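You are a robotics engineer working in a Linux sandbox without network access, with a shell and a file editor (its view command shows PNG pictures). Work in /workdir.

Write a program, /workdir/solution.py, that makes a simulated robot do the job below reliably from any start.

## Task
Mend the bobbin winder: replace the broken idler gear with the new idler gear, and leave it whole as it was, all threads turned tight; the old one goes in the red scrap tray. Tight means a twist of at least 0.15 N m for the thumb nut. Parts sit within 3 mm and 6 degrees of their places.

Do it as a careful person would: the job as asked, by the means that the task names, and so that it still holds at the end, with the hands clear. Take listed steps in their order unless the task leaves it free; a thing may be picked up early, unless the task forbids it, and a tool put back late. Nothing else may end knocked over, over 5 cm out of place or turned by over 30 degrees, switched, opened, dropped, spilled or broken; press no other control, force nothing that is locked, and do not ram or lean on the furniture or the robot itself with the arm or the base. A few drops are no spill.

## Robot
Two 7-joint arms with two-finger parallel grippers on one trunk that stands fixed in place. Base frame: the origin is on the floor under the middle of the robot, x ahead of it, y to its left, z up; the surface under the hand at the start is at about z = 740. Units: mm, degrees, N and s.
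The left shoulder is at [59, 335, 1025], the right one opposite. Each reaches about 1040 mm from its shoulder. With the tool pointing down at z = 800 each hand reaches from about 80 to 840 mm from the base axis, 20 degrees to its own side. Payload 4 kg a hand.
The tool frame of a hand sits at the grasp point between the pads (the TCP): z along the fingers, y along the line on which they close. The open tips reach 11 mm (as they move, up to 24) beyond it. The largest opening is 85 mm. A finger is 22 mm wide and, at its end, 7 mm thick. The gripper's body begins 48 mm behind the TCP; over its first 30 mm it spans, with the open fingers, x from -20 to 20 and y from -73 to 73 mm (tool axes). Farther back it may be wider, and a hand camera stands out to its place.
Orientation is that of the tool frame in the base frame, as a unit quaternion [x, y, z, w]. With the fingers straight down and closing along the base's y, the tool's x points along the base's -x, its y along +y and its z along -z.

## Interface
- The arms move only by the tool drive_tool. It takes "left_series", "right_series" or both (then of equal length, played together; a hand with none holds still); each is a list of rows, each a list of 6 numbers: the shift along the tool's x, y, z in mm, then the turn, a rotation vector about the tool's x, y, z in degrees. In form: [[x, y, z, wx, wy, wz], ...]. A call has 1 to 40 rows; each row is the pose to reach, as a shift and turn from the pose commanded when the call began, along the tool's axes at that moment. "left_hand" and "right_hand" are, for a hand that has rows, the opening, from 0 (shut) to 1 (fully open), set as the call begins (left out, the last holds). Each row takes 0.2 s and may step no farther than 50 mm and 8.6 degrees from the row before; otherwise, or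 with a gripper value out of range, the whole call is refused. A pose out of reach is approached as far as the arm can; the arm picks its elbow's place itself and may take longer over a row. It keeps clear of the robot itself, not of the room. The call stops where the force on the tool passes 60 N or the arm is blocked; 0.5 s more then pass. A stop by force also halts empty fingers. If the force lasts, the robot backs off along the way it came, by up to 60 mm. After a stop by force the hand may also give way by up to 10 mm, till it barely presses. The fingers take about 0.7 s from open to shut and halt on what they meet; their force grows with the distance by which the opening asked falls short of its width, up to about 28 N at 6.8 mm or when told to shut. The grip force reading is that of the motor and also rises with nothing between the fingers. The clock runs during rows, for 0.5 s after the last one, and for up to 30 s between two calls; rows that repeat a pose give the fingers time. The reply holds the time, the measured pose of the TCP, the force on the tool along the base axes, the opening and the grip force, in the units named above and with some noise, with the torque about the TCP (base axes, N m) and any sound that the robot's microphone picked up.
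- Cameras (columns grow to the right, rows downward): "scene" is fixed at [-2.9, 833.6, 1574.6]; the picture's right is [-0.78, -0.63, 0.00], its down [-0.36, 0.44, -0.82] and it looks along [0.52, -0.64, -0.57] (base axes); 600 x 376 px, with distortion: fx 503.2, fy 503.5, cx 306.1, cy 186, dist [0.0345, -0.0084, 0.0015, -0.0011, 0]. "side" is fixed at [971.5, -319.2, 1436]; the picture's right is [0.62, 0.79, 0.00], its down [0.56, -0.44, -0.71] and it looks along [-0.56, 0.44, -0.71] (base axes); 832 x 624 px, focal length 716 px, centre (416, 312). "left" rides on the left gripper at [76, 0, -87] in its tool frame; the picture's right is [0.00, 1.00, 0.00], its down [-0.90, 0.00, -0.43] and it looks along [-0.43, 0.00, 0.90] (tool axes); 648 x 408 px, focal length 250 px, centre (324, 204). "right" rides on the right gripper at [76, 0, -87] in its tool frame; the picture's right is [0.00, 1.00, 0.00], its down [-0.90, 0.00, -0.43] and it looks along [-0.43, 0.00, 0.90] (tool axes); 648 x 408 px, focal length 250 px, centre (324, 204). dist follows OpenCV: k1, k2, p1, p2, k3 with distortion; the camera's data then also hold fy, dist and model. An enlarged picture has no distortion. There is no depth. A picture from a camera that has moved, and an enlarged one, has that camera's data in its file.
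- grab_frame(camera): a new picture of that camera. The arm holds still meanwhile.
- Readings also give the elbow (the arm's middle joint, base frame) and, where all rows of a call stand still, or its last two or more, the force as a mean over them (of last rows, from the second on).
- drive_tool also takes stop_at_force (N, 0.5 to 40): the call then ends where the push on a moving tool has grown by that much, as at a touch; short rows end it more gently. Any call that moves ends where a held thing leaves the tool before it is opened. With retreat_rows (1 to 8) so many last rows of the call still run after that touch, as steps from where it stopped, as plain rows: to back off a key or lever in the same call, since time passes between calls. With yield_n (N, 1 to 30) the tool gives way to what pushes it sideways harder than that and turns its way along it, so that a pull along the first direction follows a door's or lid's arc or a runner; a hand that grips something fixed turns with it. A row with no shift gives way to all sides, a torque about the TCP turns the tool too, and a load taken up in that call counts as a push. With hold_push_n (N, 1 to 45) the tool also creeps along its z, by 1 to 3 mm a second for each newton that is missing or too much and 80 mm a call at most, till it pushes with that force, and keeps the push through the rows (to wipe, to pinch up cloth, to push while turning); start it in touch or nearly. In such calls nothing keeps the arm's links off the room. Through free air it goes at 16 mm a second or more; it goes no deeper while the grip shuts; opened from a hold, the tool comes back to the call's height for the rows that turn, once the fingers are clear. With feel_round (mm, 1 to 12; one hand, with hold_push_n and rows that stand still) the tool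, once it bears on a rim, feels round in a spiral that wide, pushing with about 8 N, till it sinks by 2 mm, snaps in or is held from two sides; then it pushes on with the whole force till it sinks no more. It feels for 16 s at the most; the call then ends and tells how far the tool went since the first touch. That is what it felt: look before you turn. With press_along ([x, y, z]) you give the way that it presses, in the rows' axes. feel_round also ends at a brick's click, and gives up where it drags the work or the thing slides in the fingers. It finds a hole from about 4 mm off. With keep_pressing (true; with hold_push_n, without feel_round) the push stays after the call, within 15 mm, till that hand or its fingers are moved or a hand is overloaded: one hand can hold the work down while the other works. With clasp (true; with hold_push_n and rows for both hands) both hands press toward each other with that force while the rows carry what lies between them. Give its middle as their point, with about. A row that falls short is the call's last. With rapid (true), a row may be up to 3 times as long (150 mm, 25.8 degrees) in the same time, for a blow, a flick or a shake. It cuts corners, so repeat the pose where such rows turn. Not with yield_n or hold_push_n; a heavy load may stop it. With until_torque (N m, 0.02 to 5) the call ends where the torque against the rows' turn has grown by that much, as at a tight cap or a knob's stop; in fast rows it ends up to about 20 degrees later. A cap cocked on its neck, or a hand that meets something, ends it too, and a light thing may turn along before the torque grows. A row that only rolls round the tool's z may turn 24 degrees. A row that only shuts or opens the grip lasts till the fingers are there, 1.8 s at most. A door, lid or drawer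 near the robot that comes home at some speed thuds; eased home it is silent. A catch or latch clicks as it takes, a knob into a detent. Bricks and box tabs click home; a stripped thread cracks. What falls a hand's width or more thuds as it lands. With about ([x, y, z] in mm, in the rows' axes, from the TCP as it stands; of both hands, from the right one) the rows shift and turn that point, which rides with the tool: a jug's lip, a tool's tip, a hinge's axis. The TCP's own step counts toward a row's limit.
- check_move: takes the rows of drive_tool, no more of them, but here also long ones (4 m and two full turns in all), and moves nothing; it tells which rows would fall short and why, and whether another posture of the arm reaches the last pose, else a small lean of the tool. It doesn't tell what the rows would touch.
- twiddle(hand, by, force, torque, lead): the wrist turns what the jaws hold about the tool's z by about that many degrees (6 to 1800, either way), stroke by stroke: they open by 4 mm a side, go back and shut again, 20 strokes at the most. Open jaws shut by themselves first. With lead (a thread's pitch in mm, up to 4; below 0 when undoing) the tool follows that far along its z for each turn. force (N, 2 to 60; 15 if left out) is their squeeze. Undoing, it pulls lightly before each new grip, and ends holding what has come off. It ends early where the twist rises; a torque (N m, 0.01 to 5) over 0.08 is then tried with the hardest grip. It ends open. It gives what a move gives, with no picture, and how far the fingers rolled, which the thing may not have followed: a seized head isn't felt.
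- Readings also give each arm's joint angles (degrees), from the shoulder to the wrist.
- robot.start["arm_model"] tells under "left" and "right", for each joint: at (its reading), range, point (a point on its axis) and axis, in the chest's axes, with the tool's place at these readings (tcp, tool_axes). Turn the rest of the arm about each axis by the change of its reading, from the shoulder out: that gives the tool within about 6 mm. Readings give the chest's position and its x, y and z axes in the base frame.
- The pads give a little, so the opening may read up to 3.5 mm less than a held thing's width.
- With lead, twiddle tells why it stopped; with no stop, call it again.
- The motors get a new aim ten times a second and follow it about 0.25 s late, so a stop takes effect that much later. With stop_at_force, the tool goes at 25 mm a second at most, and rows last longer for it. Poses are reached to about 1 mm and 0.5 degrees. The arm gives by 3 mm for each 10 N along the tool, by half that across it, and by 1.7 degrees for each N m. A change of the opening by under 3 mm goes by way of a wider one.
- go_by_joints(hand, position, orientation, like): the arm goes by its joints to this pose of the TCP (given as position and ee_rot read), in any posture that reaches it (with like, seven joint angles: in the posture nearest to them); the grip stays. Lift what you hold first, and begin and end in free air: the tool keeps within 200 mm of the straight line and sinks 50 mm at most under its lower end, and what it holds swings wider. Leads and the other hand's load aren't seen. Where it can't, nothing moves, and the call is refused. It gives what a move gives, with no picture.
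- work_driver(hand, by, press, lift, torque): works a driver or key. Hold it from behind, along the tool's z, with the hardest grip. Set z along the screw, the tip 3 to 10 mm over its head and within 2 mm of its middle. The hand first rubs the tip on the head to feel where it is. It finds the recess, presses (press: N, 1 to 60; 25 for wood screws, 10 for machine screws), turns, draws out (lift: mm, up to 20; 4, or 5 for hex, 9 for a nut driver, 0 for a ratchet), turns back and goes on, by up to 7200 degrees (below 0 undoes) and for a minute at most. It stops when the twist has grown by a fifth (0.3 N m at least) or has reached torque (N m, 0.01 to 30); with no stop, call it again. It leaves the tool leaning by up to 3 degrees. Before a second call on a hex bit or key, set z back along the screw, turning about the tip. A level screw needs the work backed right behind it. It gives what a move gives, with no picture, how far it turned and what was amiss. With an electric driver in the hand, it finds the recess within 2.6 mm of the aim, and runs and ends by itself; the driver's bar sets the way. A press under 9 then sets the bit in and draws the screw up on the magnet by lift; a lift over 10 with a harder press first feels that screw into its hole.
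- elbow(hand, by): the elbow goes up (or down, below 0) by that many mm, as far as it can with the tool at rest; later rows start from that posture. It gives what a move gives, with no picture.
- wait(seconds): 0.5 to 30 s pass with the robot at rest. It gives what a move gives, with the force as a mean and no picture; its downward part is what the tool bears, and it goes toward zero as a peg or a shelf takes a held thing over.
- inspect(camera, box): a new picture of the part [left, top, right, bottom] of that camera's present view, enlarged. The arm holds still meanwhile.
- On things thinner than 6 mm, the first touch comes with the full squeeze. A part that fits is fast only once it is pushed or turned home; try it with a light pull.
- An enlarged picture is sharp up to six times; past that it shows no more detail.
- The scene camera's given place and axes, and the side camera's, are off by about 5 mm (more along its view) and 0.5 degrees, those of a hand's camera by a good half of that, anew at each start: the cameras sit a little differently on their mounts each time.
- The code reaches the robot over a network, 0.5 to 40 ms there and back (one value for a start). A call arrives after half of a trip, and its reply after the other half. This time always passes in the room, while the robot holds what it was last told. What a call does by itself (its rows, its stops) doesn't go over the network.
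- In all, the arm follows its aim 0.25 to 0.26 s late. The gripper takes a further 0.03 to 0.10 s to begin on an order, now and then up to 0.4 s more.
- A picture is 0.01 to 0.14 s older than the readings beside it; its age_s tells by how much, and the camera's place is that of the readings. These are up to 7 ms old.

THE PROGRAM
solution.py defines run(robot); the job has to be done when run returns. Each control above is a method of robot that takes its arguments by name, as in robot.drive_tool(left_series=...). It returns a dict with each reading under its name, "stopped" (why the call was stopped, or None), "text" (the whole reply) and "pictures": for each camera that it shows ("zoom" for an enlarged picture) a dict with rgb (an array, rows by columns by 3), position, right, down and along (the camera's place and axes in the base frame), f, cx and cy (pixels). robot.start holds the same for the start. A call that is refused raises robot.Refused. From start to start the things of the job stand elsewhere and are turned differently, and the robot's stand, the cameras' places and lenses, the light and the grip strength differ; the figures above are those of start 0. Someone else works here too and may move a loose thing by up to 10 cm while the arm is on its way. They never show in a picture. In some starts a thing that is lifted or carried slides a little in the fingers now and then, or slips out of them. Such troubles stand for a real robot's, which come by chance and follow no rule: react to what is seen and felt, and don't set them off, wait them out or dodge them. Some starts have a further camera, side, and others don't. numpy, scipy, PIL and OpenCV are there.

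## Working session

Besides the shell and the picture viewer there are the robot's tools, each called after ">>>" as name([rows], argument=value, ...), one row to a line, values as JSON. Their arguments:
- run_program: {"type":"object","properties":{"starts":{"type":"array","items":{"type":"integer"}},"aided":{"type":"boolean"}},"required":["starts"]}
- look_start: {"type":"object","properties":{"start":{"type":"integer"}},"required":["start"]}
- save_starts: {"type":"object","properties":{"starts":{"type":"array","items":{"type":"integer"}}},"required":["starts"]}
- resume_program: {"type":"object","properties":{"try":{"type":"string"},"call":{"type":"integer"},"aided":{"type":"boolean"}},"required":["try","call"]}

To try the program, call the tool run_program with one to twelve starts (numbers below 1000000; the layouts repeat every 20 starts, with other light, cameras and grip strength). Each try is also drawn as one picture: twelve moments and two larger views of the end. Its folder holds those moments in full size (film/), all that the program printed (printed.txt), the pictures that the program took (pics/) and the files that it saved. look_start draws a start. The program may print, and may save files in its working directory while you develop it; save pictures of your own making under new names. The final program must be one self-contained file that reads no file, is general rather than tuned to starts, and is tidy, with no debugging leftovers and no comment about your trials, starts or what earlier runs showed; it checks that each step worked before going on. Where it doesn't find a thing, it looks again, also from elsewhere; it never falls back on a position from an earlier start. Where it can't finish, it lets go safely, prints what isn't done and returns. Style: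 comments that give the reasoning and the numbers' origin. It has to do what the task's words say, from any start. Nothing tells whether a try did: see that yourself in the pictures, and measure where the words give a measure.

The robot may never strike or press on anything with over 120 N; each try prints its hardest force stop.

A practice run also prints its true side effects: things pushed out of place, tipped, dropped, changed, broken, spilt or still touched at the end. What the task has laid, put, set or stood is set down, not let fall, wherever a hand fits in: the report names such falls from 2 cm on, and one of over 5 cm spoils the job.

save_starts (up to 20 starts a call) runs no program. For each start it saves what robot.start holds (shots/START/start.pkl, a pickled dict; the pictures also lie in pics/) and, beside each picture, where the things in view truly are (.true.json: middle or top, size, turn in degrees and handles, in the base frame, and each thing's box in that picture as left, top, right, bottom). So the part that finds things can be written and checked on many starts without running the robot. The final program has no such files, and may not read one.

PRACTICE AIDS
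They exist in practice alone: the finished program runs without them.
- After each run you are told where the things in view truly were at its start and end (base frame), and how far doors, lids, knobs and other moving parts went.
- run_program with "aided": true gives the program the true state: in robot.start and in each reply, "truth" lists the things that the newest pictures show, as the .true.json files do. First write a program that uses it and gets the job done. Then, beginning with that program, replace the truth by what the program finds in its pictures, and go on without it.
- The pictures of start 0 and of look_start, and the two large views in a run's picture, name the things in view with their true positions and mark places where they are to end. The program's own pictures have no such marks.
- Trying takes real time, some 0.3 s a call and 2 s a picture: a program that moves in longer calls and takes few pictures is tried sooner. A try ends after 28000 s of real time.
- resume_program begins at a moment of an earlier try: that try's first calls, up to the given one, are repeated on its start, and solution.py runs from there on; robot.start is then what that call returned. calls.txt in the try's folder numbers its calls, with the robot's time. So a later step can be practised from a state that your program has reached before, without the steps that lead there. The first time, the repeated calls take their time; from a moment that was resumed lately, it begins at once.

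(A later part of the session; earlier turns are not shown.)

View /workdir/v/left0.jpg

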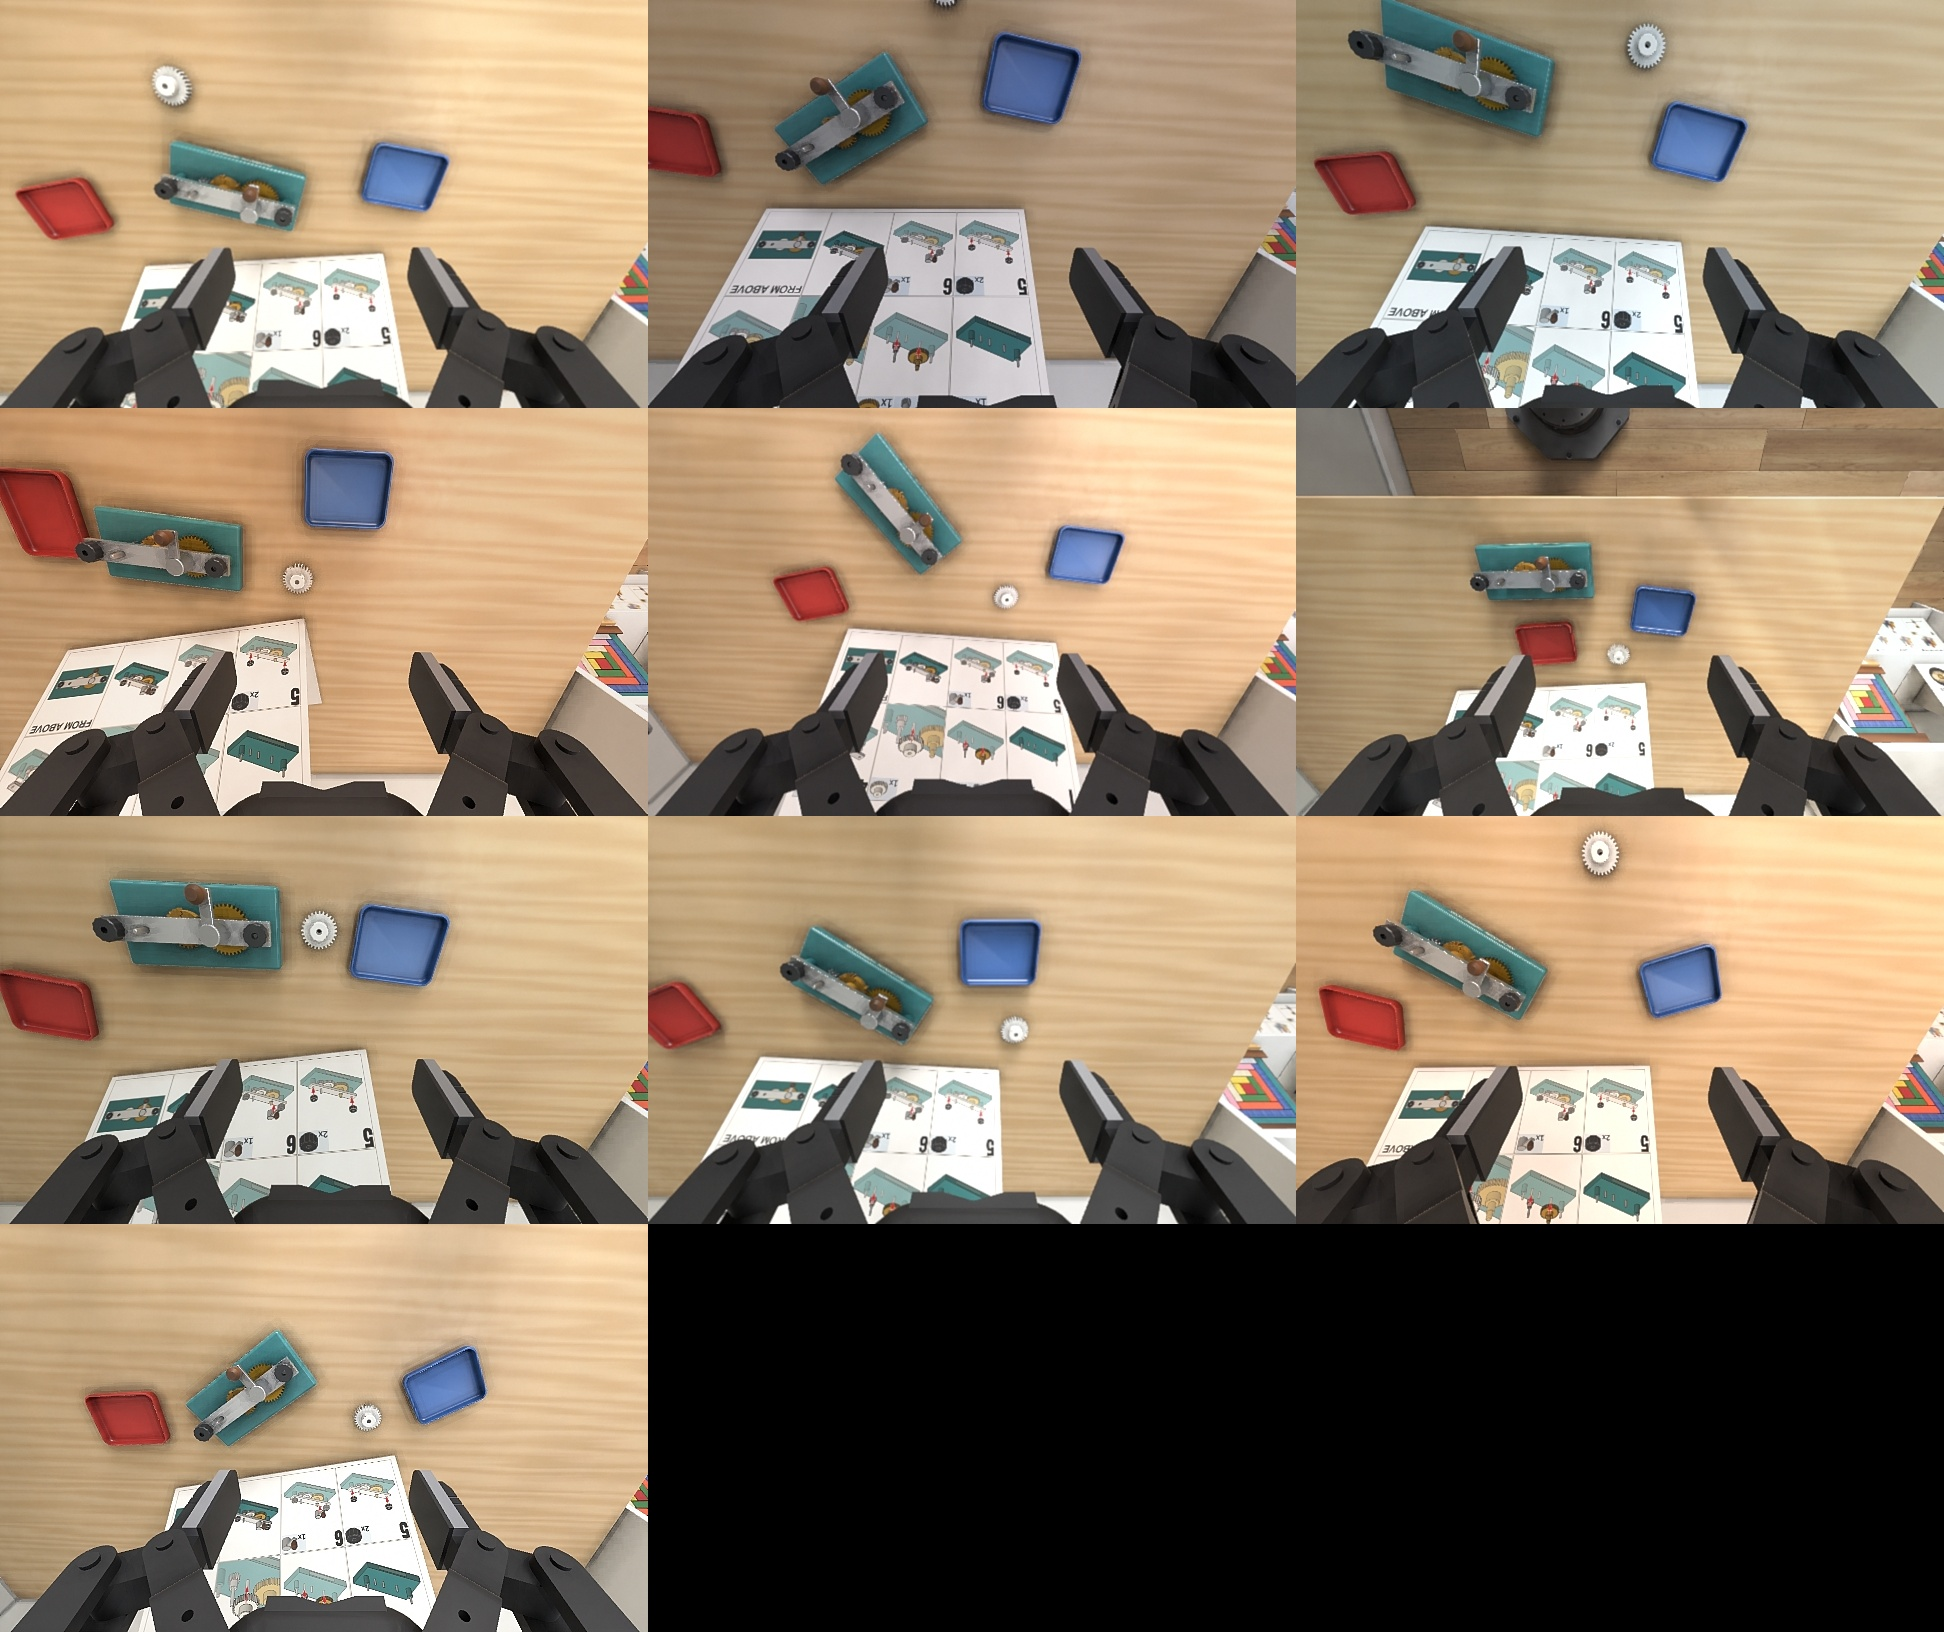

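View /workdir/v/scene1.jpg

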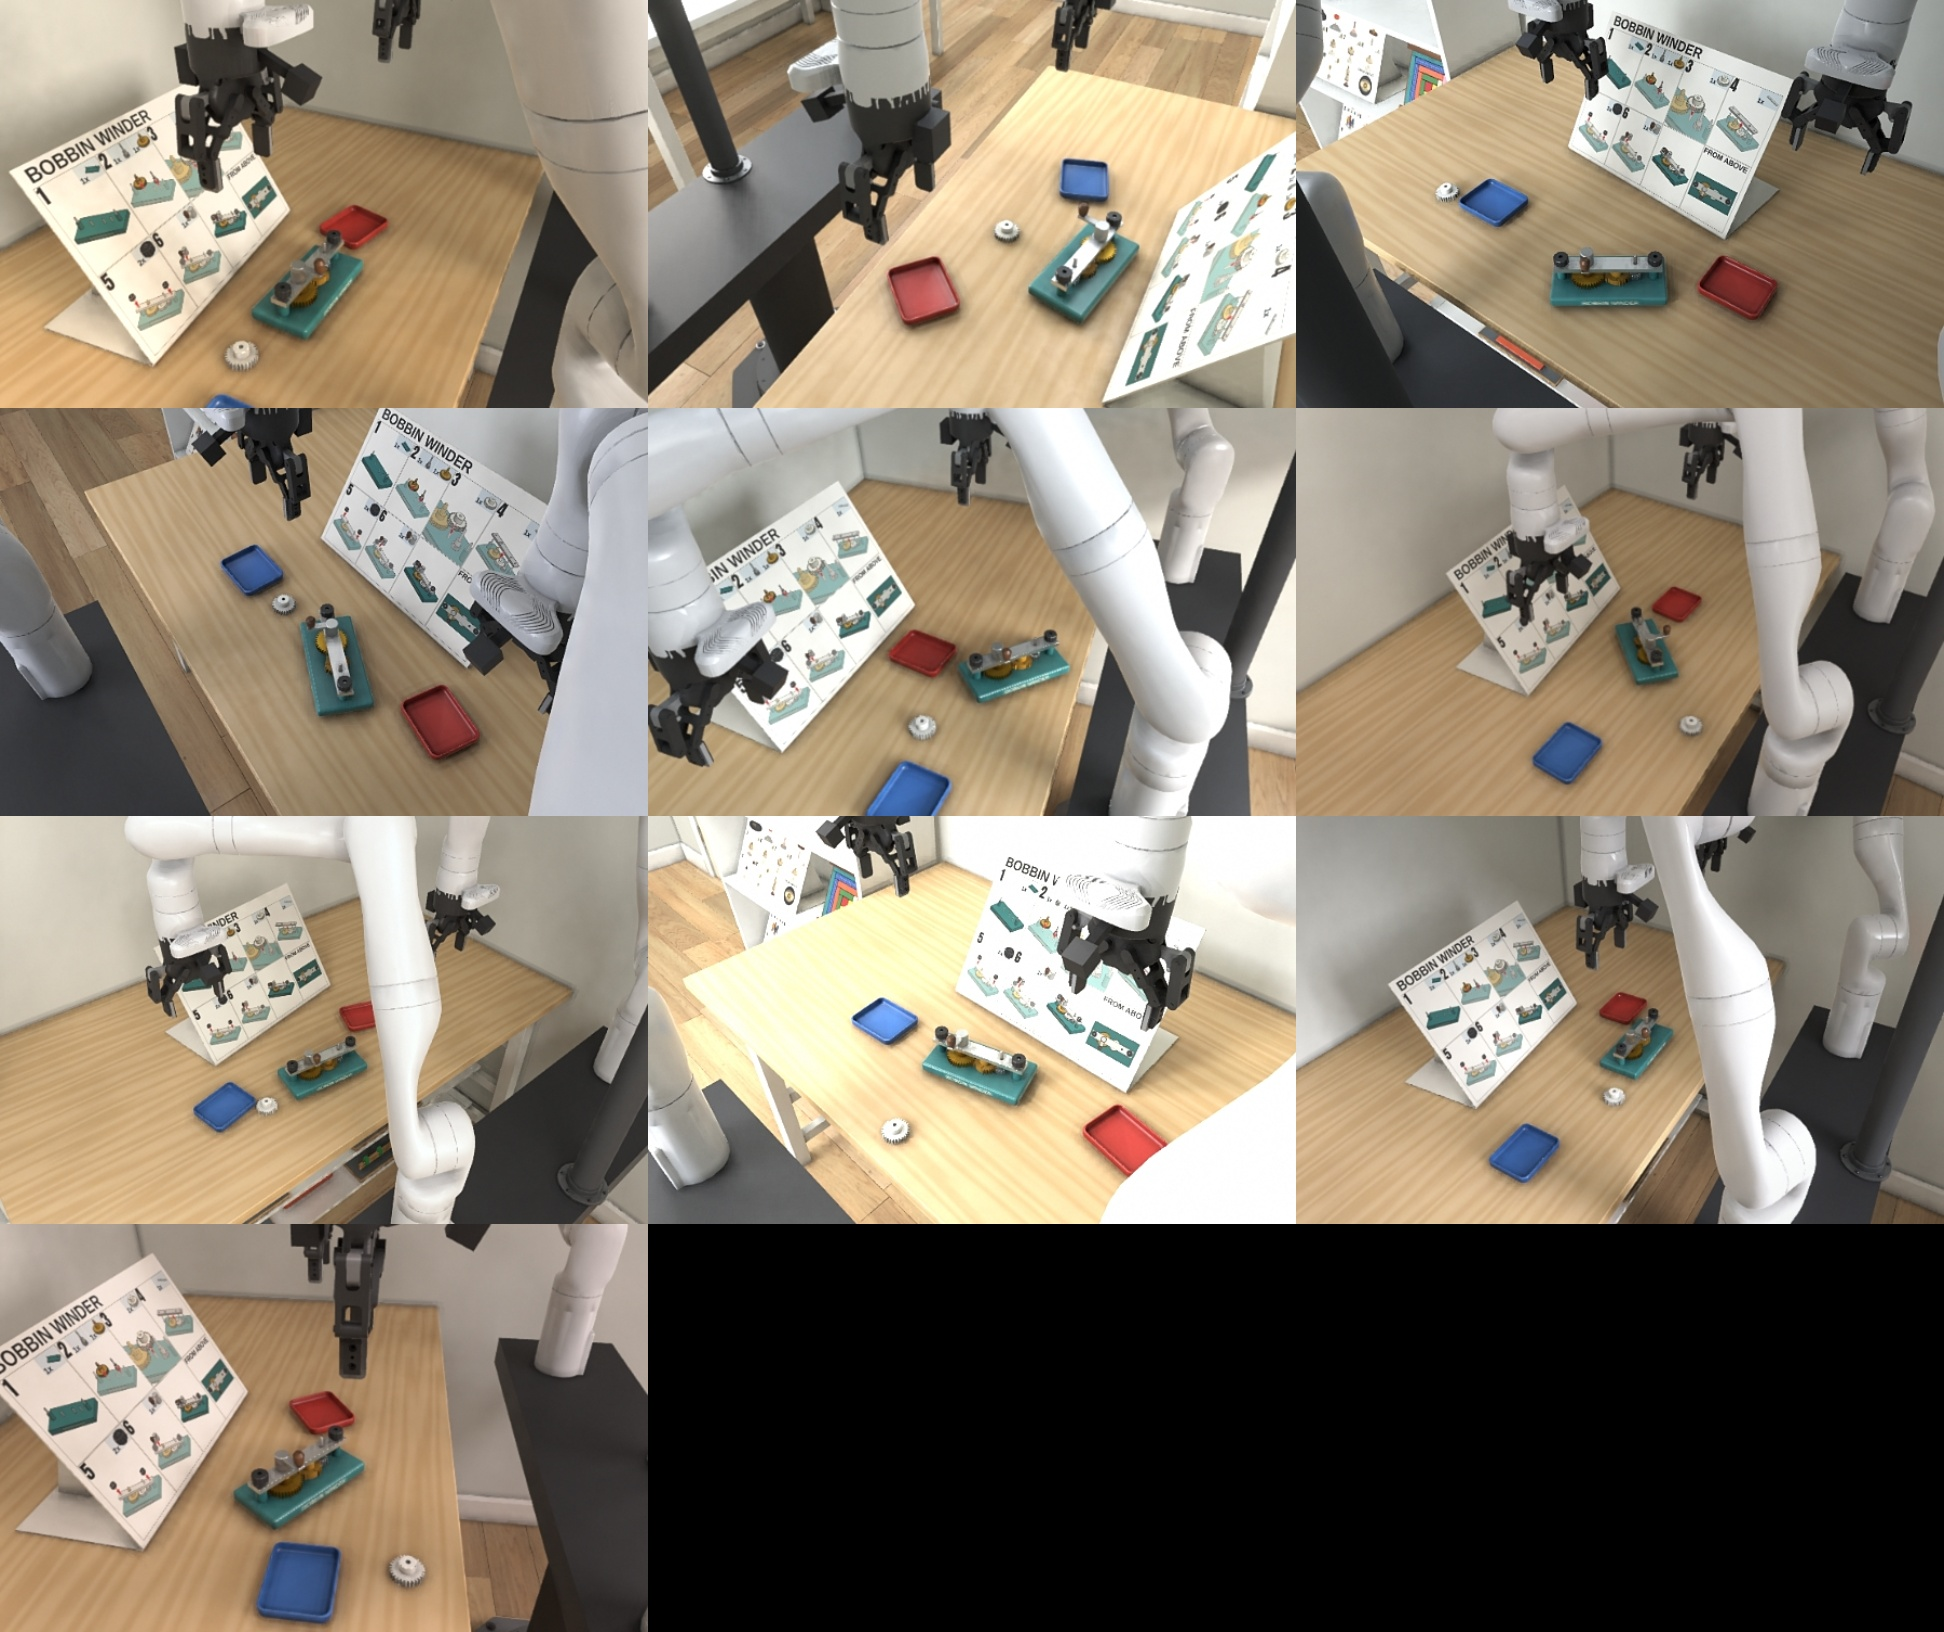

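```bash
cd /workdir; mkdir -p dev; cat > dev/base.py <<'EOF'
import math, time, pickle
import numpy as np
import cv2
from scipy.spatial.transform import Rotation as Rot

def down(yaw, lean=0.0):
    """tool pointing down, turned by yaw about base z; lean about the tool's y"""
    R = Rot.from_euler('z', yaw, degrees=True).as_matrix() @ np.diag([-1., 1, -1])
    return R @ Rot.from_euler('y', lean, degrees=True).as_matrix()

class Arm:
    def __init__(s, robot, side):
        s.r, s.side = robot, side
        s.last = robot.start
        s.p = np.array(robot.start[side+'_position'], float)
        s.R = Rot.from_quat(robot.start[side+'_ee_rot']).as_matrix()
    def meas(s):
        return np.array(s.last[s.side+'_position'], float), Rot.from_quat(s.last[s.side+'_ee_rot']).as_matrix()
    def sync(s):
        s.p, s.R = s.meas()
    def rows(s, way, step=45., turn=8.):
        rows = []
        p0, R0 = s.p, s.R
        for p, R in way:
            p = np.array(p, float)
            rv = Rot.from_matrix(R0.T @ R).as_rotvec()
            n = max(1, math.ceil(np.linalg.norm(p-p0)/step), math.ceil(np.degrees(np.linalg.norm(rv))/turn))
            for i in range(1, n+1):
                pi = p0 + (p-p0)*i/n
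                Ri = R0 @ Rot.from_rotvec(rv*i/n).as_matrix()
                rows.append(list(s.R.T @ (pi-s.p)) + list(Rot.from_matrix(s.R.T @ Ri).as_rotvec(degrees=True)))
            p0, R0 = p, R
        return [[float(x) for x in r] for r in rows]
    def go(s, p, R=None, hand=None, step=45., turn=8., still=0, **kw):
        R = s.R if R is None else R
        rows = s.rows([(p, R)], step, turn)
        rows += [rows[-1]]*still
        a = {s.side+'_series': rows}
        if hand is not None: a[s.side+'_hand'] = min(1., hand/85.)
        s.last = s.r.drive_tool(**a, **kw)
        s.p, s.R = np.array(p, float), R
        if s.last['stopped'] or kw: s.sync()
        return s.last
    def show(s, tag=''):
        l = s.last; k = s.side
        print(tag, 't', l['time'], 'cmd', np.round(s.p,1), 'pos', l[k+'_position'], 'q', l[k+'_ee_rot'], 'F', l[k+'_contact_force'], 'T', l[k+'_wrist_torque'], 'open', l[k+'_opening'], 'gf', l[k+'_grasp_force'], 'J', l[k+'_joint angles'], 'stop', l['stopped'])
EOF
cat > dev/e1.py <<'EOF'
def run(robot):
    L = Arm(robot, 'left')
    print(robot.start.keys())
    for t in robot.start['truth']: print(t)
    r = robot.inspect(camera='scene', box=[140, 95, 330, 295])
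    print(r['text'], r['pictures'].keys(), r['pictures']['zoom']['rgb'].shape)
    # leaflet
    L.go([520,143,1000], down(0, -20)); L.show(); print(L.last['text'], list(L.last['pictures']))
    L.go([520,143,1000], down(0, 30)); L.show()
    robot.grab_frame(camera='left')
    L.go([530,143,1000], down(0, -20)); L.show()
    robot.grab_frame(camera='left')
    L.go([549,115,900], down(-15)); L.show()
    robot.grab_frame(camera='left')
    L.go([549,115,865], down(-15)); L.show()
    robot.grab_frame(camera='left')
    r = robot.inspect(camera='left', box=[174, 80, 474, 280])
    print(r['text'], r['pictures']['zoom']['rgb'].shape)
    r = robot.inspect(camera='side', box=[390, 270, 580, 420])
    r = robot.inspect(camera='scene', box=[260, 210, 380, 300])
EOF
cat dev/base.py dev/e1.py > solution.py
```

```text
(no output)
```

>>> run_program(starts=[0], aided=true)

```text
start 0: the program ran to its end; ended at 8 s after 13 calls; force stops 0; side effects: none; picture: runs/002_start0/film.png
truly, at the start (base frame, mm): bobbin winder bed middle [549.0, 115.0, 773.0], turned -105.0 degrees; drive gear middle [558.0, 149.0, 784.0], turned -105.0 degrees; spindle gear middle [537.0, 74.0, 787.0], turned -105.0 degrees; idler gear middle [410.0, 50.0, 751.0], turned -7.0 degrees; bridge plate middle [549.0, 116.0, 790.0], turned -105.0 degrees; thumb nut middle [569.0, 189.0, 802.0], turned -105.0 degrees; thumb nut middle [529.0, 43.0, 802.0], turned -105.0 degrees; crank middle [542.0, 153.0, 820.0], turned -105.0 degrees; broken idler gear middle [545.0, 103.0, 773.0], turned -105.0 degrees; red scrap tray top [585.0, -157.0, 744.0], turned 100.0 degrees; spares dish middle [533.0, 362.0, 748.0], turned -101.0 degrees; scrap tray middle [585.0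, -157.0, 748.0], turned -80.0 degrees; bobbin winder leaflet middle [782.0, 143.0, 873.0], turned -86.0 degrees
truly, at the end (base frame, mm): bobbin winder bed middle [549.0, 115.0, 773.0], turned -105.0 degrees; drive gear middle [558.0, 149.0, 784.0], turned -105.0 degrees; spindle gear middle [537.0, 74.0, 787.0], turned -105.0 degrees; idler gear middle [410.0, 50.0, 751.0], turned -7.0 degrees; bridge plate middle [549.0, 116.0, 790.0], turned -105.0 degrees; thumb nut middle [569.0, 189.0, 802.0], turned -105.0 degrees; thumb nut middle [529.0, 43.0, 802.0], turned -105.0 degrees; crank middle [542.0, 153.0, 820.0], turned -105.0 degrees; broken idler gear middle [545.0, 103.0, 773.0], turned -105.0 degrees; red scrap tray top [585.0, -157.0, 744.0], turned 100.0 degrees; bobbin winder leaflet middle [782.0, 143.0, 873.0], turned -86.0 degrees; spares dish middle [533.0, 362.0, 748.0], turned -101.0 degrees; scrap tray middle [585.0, -157.0, 748.0], turned -80.0 degrees
, 22.0], 'yaw': -105.0, 'tilt': 0, 'foot_top_z': [762.0, 784.0]}
{'name': 'red scrap tray', 'top': [585.0, -157.0, 744.0], 'size': [100.0, 80.0], 'yaw': 100.0}
{'name': 'spares dish', 'centre': [533.0, 362.0, 748.0], 'size': [110.0, 90.0, 16.0], 'yaw': -101.0, 'tilt': 0, 'foot_top_z': [740.0, 756.0]}
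{'name': 'scrap tray', 'centre': [585.0, -157.0, 748.0], 'size': [110.0, 90.0, 16.0], 'yaw': -80.0, 'tilt': 0, 'foot_top_z': [740.0, 756.0]}
{'name': 'bobbin winder leaflet', 'centre': [782.0, 143.0, 873.0], 'size': [420.0, 193.0, 265.0], 'yaw': -86.0, 'tilt': 0, 'foot_top_z': [740.0, 1005.0]}
1.89 times; it has an f, cx and cy of its own dict_keys(['zoom']) (377, 600, 3)
 t 1.2 cmd [ 520.  143. 1000.] pos [519.4, 141.6, 999.5] q [0.0, 0.985, 0.0, 0.171] F [0.6, -0.2, -0.2] T [-0.01, -0.03, -0.02] open 85.2 gf 0.1 J [6.2, 19.0, -28.6, 98.7, 25.5, 50.1, 133.8] stop None
time: 1.2
left_position: [519.4, 141.6, 999.5]
left_ee_rot: [0.0, 0.985, 0.0, 0.171]
left_contact_force: [0.6, -0.2, -0.2]
left_wrist_torque: [-0.01, -0.03, -0.02]
left_opening: 85.2
left_grasp_force: 0.1
left_joint angles: [6.2, 19.0, -28.6, 98.7, 25.5, 50.1, 133.8]
left_elbow: [194.5, 322.6, 1425.4]
right_position: [446.3, -110.3, 1048.2]
right_ee_rot: [0.0, 1.0, 0.0, 0.0]
right_contact_force: [-0.5, -0.5, 0.1]
right_wrist_torque: [-0.01, 0.01, 0.02]
right_opening: 85.1
right_grasp_force: 0.1
right_joint angles: [7.7, 22.2, -32.4, 82.1, 11.9, 79.2, 139.6]
right_elbow: [215.4, -315.0, 1416.4]
left joints allow a turn about the tool's z of: [70.0, -360.0]
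chest position: [-0.1, 0.2, 1024.9]
chest axes: [[1.0, 0.0, 0.0], [0.0, 1.0, 0.0], [0.0, 0.0, 1.0]] []
 t 3.3 cmd [ 520.  143. 1000.] pos [519.8, 143.3, 999.8] q [-0.001, 0.966, 0.0, -0.257] F [0.7, 0.2, 0.9] T [-0.02, 0.01, 0.0] open 85.2 gf 0.1 J [7.5, 54.0, -30.0, 41.7, 9.5, 114.8, 149.9] stop None
 t 5.4 cmd [ 530.  143. 1000.] pos [530.2, 143.4, 999.5] q [0.0, 0.985, -0.002, 0.174] F [0.6, 0.4, -0.5] T [0.04, -0.01, 0.0] open 85.2 gf 0.1 J [5.4, 20.0, -28.9, 97.5, 25.9, 50.0, 134.3] stop None
 t 6.7 cmd [549. 115. 900.] pos [549.2, 114.8, 898.5] q [0.131, 0.991, -0.001, 0.001] F [0.1, 0.3, -0.2] T [0.0, 0.01, -0.02] open 85.2 gf 0.2 J [6.1, 41.8, -31.5, 79.9, 22.6, 64.5, 154.2] stop None
 t 7.5 cmd [549. 115. 865.] pos [549.0, 115.2, 865.5] q [0.13, 0.992, -0.001, 0.002] F [0.5, 0.0, 0.2] T [0.02, 0.0, 0.03] open 85.2 gf 0.1 J [6.4, 44.0, -30.6, 82.5, 24.1, 59.8, 152.8] stop None
2.04 times; it has an f, cx and cy of its own (408, 648, 3)
```

```bash
cd /workdir; ls -R runs/002_start0; cat runs/002_start0/calls.txt; head -c 1500 runs/002_start0/printed.txt; cat runs/002_start0/pics/*zoom*.json
```

```text
runs/002_start0:
calls.txt
film
film.png
pics
printed.txt
solution.py

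runs/002_start0/film:
00_0s.png
01_0s.png
02_0s.png
03_5s.png
04_5s.png
05_5s.png
06_5s.png
07_5s.png
08_5s.png
09_8s.png
10_8s.png
11_8s.png

runs/002_start0/pics:
000_left.json
000_left.png
000_right.json
000_right.png
000_scene.json
000_scene.png
000_side.json
000_side.png
001_zoom.json
001_zoom.png
004_left.json
004_left.png
007_left.json
007_left.png
009_left.json
009_left.png
011_left.json
011_left.png
012_zoom.json
012_zoom.png
013_zoom.json
013_zoom.png
014_zoom.json
014_zoom.png
1 0.1 s inspect
2 1.2 s drive_tool
3 3.3 s drive_tool
4 3.3 s grab_frame
5 5.4 s drive_tool
6 5.4 s grab_frame
7 6.7 s drive_tool
8 6.7 s grab_frame
9 7.5 s drive_tool
10 7.5 s grab_frame
11 7.5 s inspect
12 7.5 s inspect
13 7.5 s inspect
dict_keys(['stopped', 'text', 'time', 'left_position', 'left_ee_rot', 'left_contact_force', 'left_wrist_torque', 'left_opening', 'left_grasp_force', 'left_joint angles', 'left_elbow', 'right_position', 'right_ee_rot', 'right_contact_force', 'right_wrist_torque', 'right_opening', 'right_grasp_force', 'right_joint angles', 'right_elbow', 'chest position', 'chest axes', 'truth', 'pictures', 'arm_model'])
{'name': 'bobbin winder bed', 'centre': [549.0, 115.0, 773.0], 'size': [190.0, 96.0, 66.0], 'yaw': -105.0, 'tilt': 0, 'foot_top_z': [740.0, 806.0]}
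{'name': 'drive gear', 'centre': [558.0, 149.0, 784.0], 'size': [53.0, 53.0, 44.0], 'yaw': -105.0, 'tilt': 0, 'foot_top_z': [762.0, 805.0]}
{'name': 'spindle gear', 'centre': [537.0, 74.0, 787.0], 'size': [17.0, 17.0, 50.0], 'yaw': -105.0, 'tilt': 0, 'foot_top_z': [762.0, 812.0]}
{'name': 'idler gear', 'centre': [410.0, 50.0, 751.0], 'size': [41.0, 41.0, 22.0], 'yaw': -7.0, 'tilt': 0, 'foot_top_z': [740.0, 762.0]}
{'name': 'bridge plate', 'centre': [549.0, 116.0, 790.0], 'size': [176.0, 26.0, 8.0], 'yaw': -105.0, 'tilt': 0, 'foot_top_z': [786.0, 794.0]}
{'name': 'thumb nut', 'centre': [569.0, 189.0, 802.0], 'size': [24.0, 24.0, 16.0], 'yaw': -105.0, 'tilt': 0, 'foot_top_z': [794.0, 810.0]}
{'name': 'thumb nut', 'centre': [529.0, 43.0, 802.0], 'size': [24.0, 24.0, 16.0], 'yaw': -105.0, 'tilt': 0, 'foot_top_z': [794.0, 810.0]}
{'name': 'crank', 'centre': [542.0, 153.0, 820.0], 'size': [22.0, 55.0, 47.0], 'yaw': -105.0, 'tilt': 0, 'foot{"position": [-2.9, 833.6, 1574.6], "right": [-0.776, -0.6307, 0.0], "down": [-0.3584, 0.4409, -0.8229], "along": [0.519, -0.6386, -0.5682], "f": 949.5, "cx": 433.3, "cy": 171.5, "age_s": 0.044}{"position": [474.7, 135.3, 953.3], "right": [0.256, 0.9667, -0.002], "down": [0.8709, -0.2298, 0.4344], "along": [0.4195, -0.1129, -0.9007], "f": 509.4, "cx": 324.0, "cy": 253.0, "age_s": 0.035}{"position": [971.5, -319.2, 1436.0], "right": [0.6168, 0.7871, 0.0], "down": [0.5576, -0.437, -0.7058], "along": [-0.5555, 0.4353, -0.7084], "f": 2978.9, "cx": 129.0, "cy": 174.7, "age_s": 0.098}{"position": [-2.9, 833.6, 1574.6], "right": [-0.776, -0.6307, 0.0], "down": [-0.3584, 0.4409, -0.8229], "along": [0.519, -0.6386, -0.5682], "f": 2113.3, "cx": 241.6, "cy": -100.8, "age_s": 0.043}
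```

View /workdir/runs/002_start0/pics/012_zoom.png

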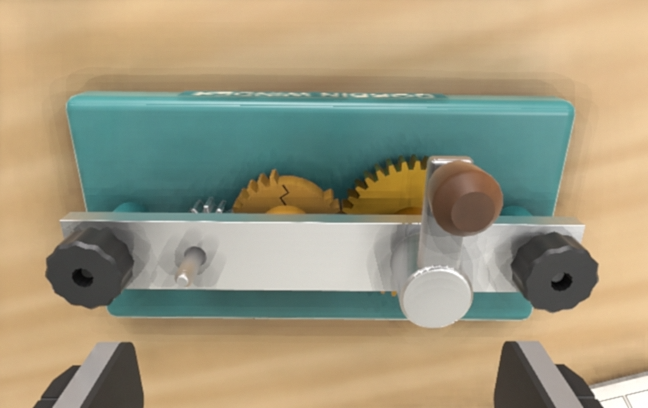

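View /workdir/runs/002_start0/pics/013_zoom.png

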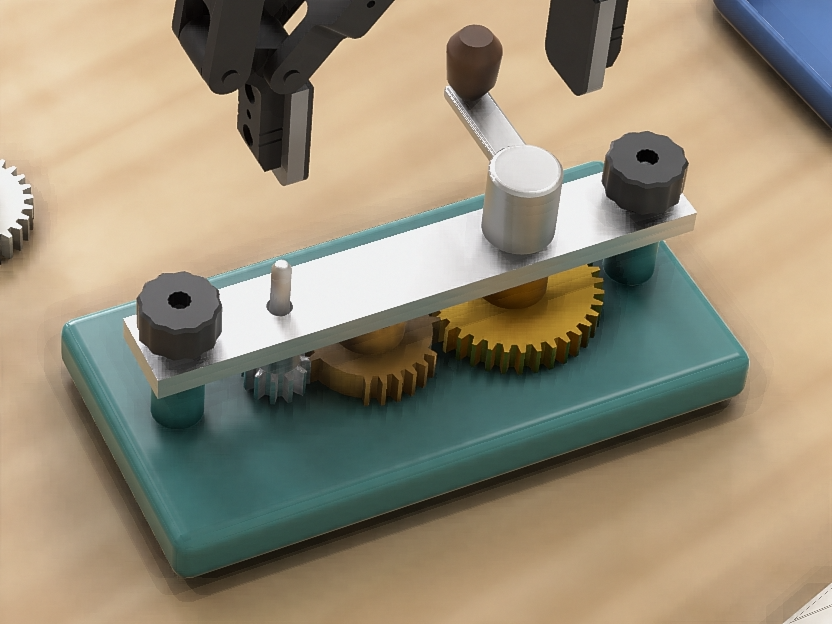

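View /workdir/runs/002_start0/pics/007_left.png

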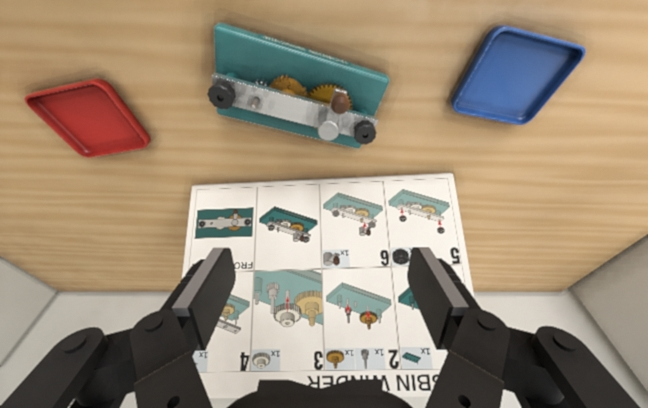

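View /workdir/runs/002_start0/pics/014_zoom.png

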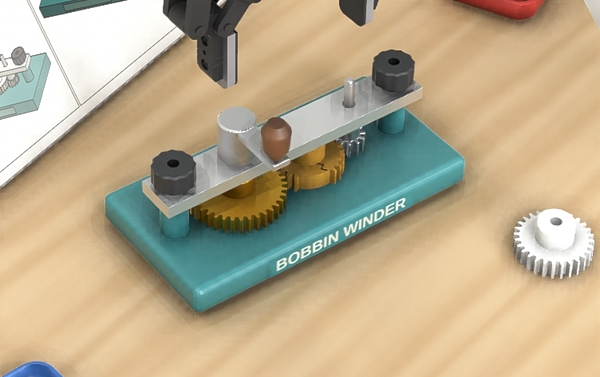

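```bash
cd /workdir; cat > dev/e2.py <<'EOF'
def run(robot):
    L = Arm(robot, 'left'); Rr = Arm(robot, 'right')
    L.go([400,450,1100]); Rr.go([400,-350,1100])
    robot.grab_frame(camera='scene')
    for b in ([260,10,370,85],[340,30,450,105],[260,70,370,145],[340,70,450,145],[245,100,355,175],[320,140,430,215]):
        robot.inspect(camera='scene', box=b)
EOF
cat dev/base.py dev/e2.py > solution.py
```

```text
(no output)
```

>>> run_program(starts=[12], aided=true)

```text
start 12: the program ran to its end; ended at 4 s after 9 calls; force stops 0; side effects: none; picture: runs/003_start12/film.png
truly, at the start (base frame, mm): bobbin winder bed middle [364.0, 108.0, 773.0], turned -55.0 degrees; drive gear middle [344.0, 137.0, 784.0], turned -55.0 degrees; spindle gear middle [388.0, 73.0, 787.0], turned -55.0 degrees; idler gear middle [367.0, 509.0, 751.0], turned 64.0 degrees; bridge plate middle [363.0, 109.0, 790.0], turned -55.0 degrees; thumb nut middle [320.0, 171.0, 802.0], turned -55.0 degrees; thumb nut middle [407.0, 46.0, 802.0], turned -55.0 degrees; crank middle [330.0, 127.0, 820.0], turned -55.0 degrees; broken idler gear middle [371.0, 97.0, 773.0], turned -55.0 degrees; red scrap tray top [476.0, -74.0, 744.0], turned 89.0 degrees; bobbin winder leaflet middle [690.0, 189.0, 873.0], turned -98.0 degrees; scrap tray middle [476.0, -74.0, 748.0], turned -91.0 degrees; spares dish middle [397.0, 410.0, 748.0], turned -90.0 degrees
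truly, at the end (base frame, mm): bobbin winder bed middle [364.0, 108.0, 773.0], turned -55.0 degrees; drive gear middle [344.0, 137.0, 784.0], turned -55.0 degrees; spindle gear middle [388.0, 73.0, 787.0], turned -55.0 degrees; idler gear middle [367.0, 509.0, 751.0], turned 64.0 degrees; bridge plate middle [363.0, 109.0, 790.0], turned -55.0 degrees; thumb nut middle [320.0, 171.0, 802.0], turned -55.0 degrees; thumb nut middle [407.0, 46.0, 802.0], turned -55.0 degrees; crank middle [330.0, 127.0, 820.0], turned -55.0 degrees; broken idler gear middle [371.0, 97.0, 773.0], turned -55.0 degrees; red scrap tray top [476.0, -74.0, 744.0], turned 89.0 degrees; spares dish middle [397.0, 410.0, 748.0], turned -90.0 degrees
```

```bash
cd /workdir; ls runs/003_start12/pics; cat > dev/mont.py <<'EOF'
import sys, cv2, numpy as np
out, cols = sys.argv[1], int(sys.argv[2])
ims=[cv2.imread(f) for f in sys.argv[3:]]
h,w=ims[0].shape[:2]
ims=[cv2.resize(i,(w,h)) for i in ims]
for i,f in zip(ims,sys.argv[3:]): cv2.putText(i,f.split('/')[-1][:-4],(4,14),0,0.5,(255,0,255),1)
while len(ims)%cols: ims.append(ims[0]*0)
cv2.imwrite(out,np.vstack([np.hstack(ims[r:r+cols]) for r in range(0,len(ims),cols)]))
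EOF
python3 dev/mont.py v/m.jpg 2 runs/003_start12/pics/*zoom.png
```

```text
000_left.json
000_left.png
000_right.json
000_right.png
000_scene.json
000_scene.png
000_side.json
000_side.png
003_scene.json
003_scene.png
004_zoom.json
004_zoom.png
005_zoom.json
005_zoom.png
006_zoom.json
006_zoom.png
007_zoom.json
007_zoom.png
008_zoom.json
008_zoom.png
009_zoom.json
009_zoom.png
```

View /workdir/v/m.jpg

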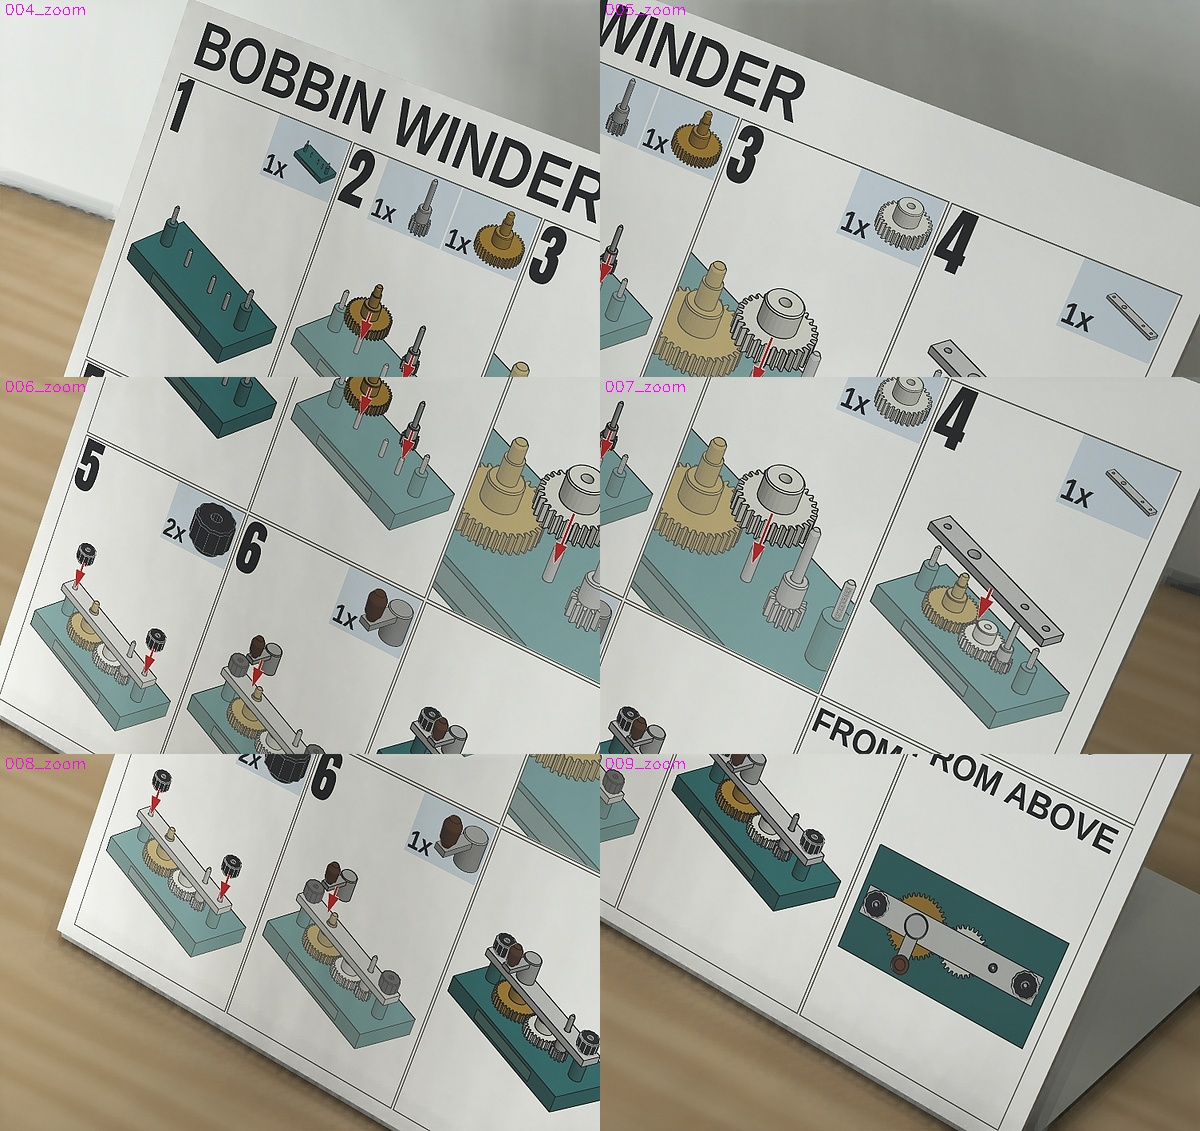

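```bash
cd /workdir; cat > dev/geo.py <<'EOF'
import pickle, json, glob, numpy as np
from scipy.optimize import least_squares
from scipy.spatial.transform import Rotation as Rot
names=['bobbin winder bed','bridge plate','broken idler gear','crank','drive gear','spindle gear','nutA','nutB']
D=[]
for i in range(20):
    seen={}
    for f in glob.glob(f'shots/{i}/pics/*.true.json'):
        for t in json.load(open(f))['things']:
            if 'centre' not in t: continue
            n=t['name']
            if n=='thumb nut': n='nutA' if t['centre'][1]>seen['bobbin winder bed']['centre'][1] else 'nutB'
            seen[n]=t
    D.append(seen)
    s=pickle.load(open(f'shots/{i}/start.pkl','rb'))
    for c in ('left','right'):
        p=s['pictures'][c]; R=Rot.from_quat(s[c+'_ee_rot']).as_matrix()
        print(i,c,np.round(R.T@(p['position']-s[c+'_position']),1),np.round(R.T@p['along'],3),p['f'],p['cx'],p['cy'],p.get('dist'),p['rgb'].shape, end=' | ')
    print([(c,s['pictures'][c]['rgb'].shape[:2],s['pictures'][c]['f'],s['pictures'][c].get('model')) for c in ('scene','side')])
def res(x):
    g=np.vstack([[0,0],x[:14].reshape(7,2)]); P=x[14:].reshape(20,3); r=[]
    for d,p in zip(D,P):
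        c,s=np.cos(p[2]),np.sin(p[2])
        for n,q in zip(names,g):
            r+=list(p[:2]+[c*q[0]-s*q[1],s*q[0]+c*q[1]]-d[n]['centre'][:2])
        r.append(np.degrees(p[2])-d[names[0]]['yaw'])
    return r
x0=np.r_[np.zeros(14),np.ravel([d[names[0]]['centre'][:2]+[np.radians(d[names[0]]['yaw'])] for d in D])]
o=least_squares(res,x0); print(dict(zip(names[1:],np.round(o.x[:14].reshape(7,2),2).tolist())), np.std(o.fun))
P=o.x[14:].reshape(20,3).copy(); P[:,2]=np.degrees(P[:,2]); np.save('dev/true_pose.npy',P); print(np.round(P,2))
EOF
python3 dev/geo.py
```

```text
0 left [ 76.5   0.2 -88.1] [-0.431  0.     0.902] 249.7 324.0 204.0 None (408, 648, 3) | 0 right [ 76.4  -0.8 -85.6] [-0.432 -0.     0.902] 249.7 324.0 204.0 None (408, 648, 3) | [('scene', (376, 600), 503.2, 'radial'), ('side', (624, 832), 716.1, None)]
1 left [ 76.1   0.3 -88. ] [-0.43  -0.001  0.903] 249.7 324.0 204.0 None (408, 648, 3) | 1 right [ 76.9  -1.  -85.8] [-0.43  -0.001  0.903] 249.7 324.0 204.0 None (408, 648, 3) | [('scene', (376, 600), 503.2, 'radial'), ('side', (624, 832), 770.4, None)]
2 left [ 76.5  -0.5 -87.6] [-0.429  0.001  0.903] 249.7 324.0 204.0 None (408, 648, 3) | 2 right [ 75.9   0.5 -86.4] [-0.43   0.001  0.903] 249.7 324.0 204.0 None (408, 648, 3) | [('scene', (376, 600), 503.2, 'radial'), ('side', (624, 832), 857.2, None)]
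3 left [ 76.4   0.1 -87.4] [-0.432  0.001  0.902] 249.7 324.0 204.0 None (408, 648, 3) | 3 right [ 75.6  -0.4 -86.2] [-0.431  0.002  0.902] 249.7 324.0 204.0 None (408, 648, 3) | [('scene', (376, 600), 447.2, 'radial'), ('side', (624, 832), 857.2, None)]
4 left [ 75.9  -0.  -87.6] [-0.43   0.     0.903] 249.7 324.0 204.0 None (408, 648, 3) | 4 right [ 77.1   0.7 -85.9] [-0.431  0.002  0.903] 249.7 324.0 204.0 None (408, 648, 3) | [('scene', (376, 600), 503.2, 'radial'), ('side', (624, 832), 857.2, None)]
5 left [ 76.3   0.1 -87.7] [-0.43  -0.001  0.903] 249.7 324.0 204.0 None (408, 648, 3) | 5 right [ 76.9   0.1 -86.1] [-0.43  -0.001  0.903] 249.7 324.0 204.0 None (408, 648, 3) | [('scene', (376, 600), 503.2, 'radial'), ('side', (624, 832), 857.2, None)]
6 left [ 76.1  -0.6 -87.5] [-0.432  0.     0.902] 249.7 324.0 204.0 None (408, 648, 3) | 6 right [ 76.5   0.4 -86.1] [-0.432  0.     0.902] 249.7 324.0 204.0 None (408, 648, 3) | [('scene', (376, 600), 503.2, 'radial'), ('side', (624, 832), 721.0, None)]
7 left [ 76.   -0.3 -88. ] [-0.43  -0.     0.903] 249.7 324.0 204.0 None (408, 648, 3) | 7 right [ 76.3   0.9 -85.8] [-0.43  -0.001  0.903] 249.7 324.0 204.0 None (408, 648, 3) | [('scene', (376, 600), 503.2, 'radial'), ('side', (624, 832), 857.2, None)]
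8 left [ 76.6   0.2 -87.8] [-0.432  0.001  0.902] 249.7 324.0 204.0 None (408, 648, 3) | 8 right [ 76.   -0.7 -85.6] [-0.432  0.002  0.902] 249.7 324.0 204.0 None (408, 648, 3) | [('scene', (376, 600), 439.1, 'radial'), ('side', (624, 832), 857.2, None)]
9 left [ 76.2  -0.2 -87.9] [-0.43   0.     0.903] 249.7 324.0 204.0 None (408, 648, 3) | 9 right [ 76.6   0.5 -85.9] [-0.428  0.001  0.904] 249.7 324.0 204.0 None (408, 648, 3) | [('scene', (376, 600), 503.2, 'radial'), ('side', (624, 832), 781.6, None)]
10 left [ 76.9  -0.1 -87.4] [-0.432 -0.002  0.902] 249.7 324.0 204.0 None (408, 648, 3) | 10 right [ 75.5   0.2 -85.6] [-0.431 -0.001  0.902] 249.7 324.0 204.0 None (408, 648, 3) | [('scene', (376, 600), 485.2, 'radial'), ('side', (624, 832), 709.5, None)]
11 left [ 76.5  -0.  -87.7] [-0.431 -0.001  0.902] 249.7 324.0 204.0 None (408, 648, 3) | 11 right [ 76.   -0.3 -85.9] [-0.432 -0.     0.902] 249.7 324.0 204.0 None (408, 648, 3) | [('scene', (376, 600), 503.2, 'radial'), ('side', (624, 832), 857.2, None)]
12 left [ 76.2   0.5 -88. ] [-0.429 -0.001  0.903] 249.7 324.0 204.0 None (408, 648, 3) | 12 right [ 76.5  -0.6 -85.9] [-0.43  -0.002  0.903] 249.7 324.0 204.0 None (408, 648, 3) | [('scene', (376, 600), 503.2, 'radial'), ('side', (624, 832), 803.2, None)]
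13 left [ 76.5   0.4 -87.8] [-0.43  -0.001  0.903] 249.7 324.0 204.0 None (408, 648, 3) | 13 right [ 76.7  -0.8 -85.7] [-0.43   0.     0.903] 249.7 324.0 204.0 None (408, 648, 3) | [('scene', (376, 600), 503.2, 'radial'), ('side', (624, 832), 857.2, None)]
14 left [ 76.2  -0.4 -88.1] [-0.431 -0.001  0.902] 249.7 324.0 204.0 None (408, 648, 3) | 14 right [ 76.5   1.  -85.7] [-0.43  -0.002  0.903] 249.7 324.0 204.0 None (408, 648, 3) | [('scene', (376, 600), 503.2, 'radial'), ('side', (624, 832), 857.2, None)]
15 left [ 76.5  -0.1 -87.6] [-0.43   0.     0.903] 249.7 324.0 204.0 None (408, 648, 3) | 15 right [ 76.4   0.1 -85.7] [-0.43   0.001  0.903] 249.7 324.0 204.0 None (408, 648, 3) | [('scene', (376, 600), 503.2, 'radial'), ('side', (624, 832), 857.2, None)]
16 left [ 76.   -0.3 -88.1] [-0.429  0.     0.903] 249.7 324.0 204.0 None (408, 648, 3) | 16 right [ 76.5   0.8 -85.4] [-0.429  0.001  0.903] 249.7 324.0 204.0 None (408, 648, 3) | [('scene', (376, 600), 503.2, 'radial'), ('side', (624, 832), 712.6, None)]
17 left [ 76.   -0.4 -87.6] [-0.43   0.     0.903] 249.7 324.0 204.0 None (408, 648, 3) | 17 right [ 76.3   0.6 -86.2] [-0.431  0.     0.902] 249.7 324.0 204.0 None (408, 648, 3) | [('scene', (376, 600), 503.2, 'radial'), ('side', (624, 832), 836.3, None)]
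18 left [ 76.6  -0.1 -87.5] [-0.43  -0.002  0.903] 249.7 324.0 204.0 None (408, 648, 3) | 18 right [ 75.7  -0.9 -85.9] [-0.43  -0.002  0.903] 249.7 324.0 204.0 None (408, 648, 3) | [('scene', (376, 600), 503.2, 'radial'), ('side', (624, 832), 666.2, None)]
19 left [ 76.1   0.2 -87.5] [-0.43  -0.001  0.903] 249.7 324.0 204.0 None (408, 648, 3) | 19 right [ 76.8  -0.3 -85.9] [-0.431 -0.     0.902] 249.7 324.0 204.0 None (408, 648, 3) | [('scene', (376, 600), 503.2, 'radial'), ('side', (624, 832), 685.9, None)]
{'bridge plate': [-1.08, -0.07], 'broken idler gear': [13.01, -0.19], 'crank': [-35.01, -16.81], 'drive gear': [-34.96, -0.06], 'spindle gear': [42.99, -0.2], 'nutA': [-76.98, -0.02], 'nutB': [75.07, -0.06]} 0.25692075344650445
[[ 548.79  115.13 -105.32]
 [ 463.8    71.69  -61.17]
 [ 388.53   81.68 -108.24]
 [ 465.9    68.76  -97.  ]
 [ 350.28  113.11 -142.19]
 [ 465.47   48.92  -88.88]
 [ 446.09   78.92  -92.18]
 [ 550.72  208.15 -124.39]
 [ 501.17   19.54 -122.97]
 [ 491.88  -25.82  -54.21]
 [ 459.26  139.09  -91.14]
 [ 658.7    59.36 -101.72]
 [ 363.87  108.    -55.15]
 [ 459.05   82.07 -112.94]
 [ 319.87  106.09 -135.8 ]
 [ 451.78  114.72  -41.6 ]
 [ 484.    195.98  -97.71]
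 [ 494.93  137.95  -73.65]
 [ 467.09  -63.08  -89.06]
 [ 535.05  119.12 -127.67]]
```

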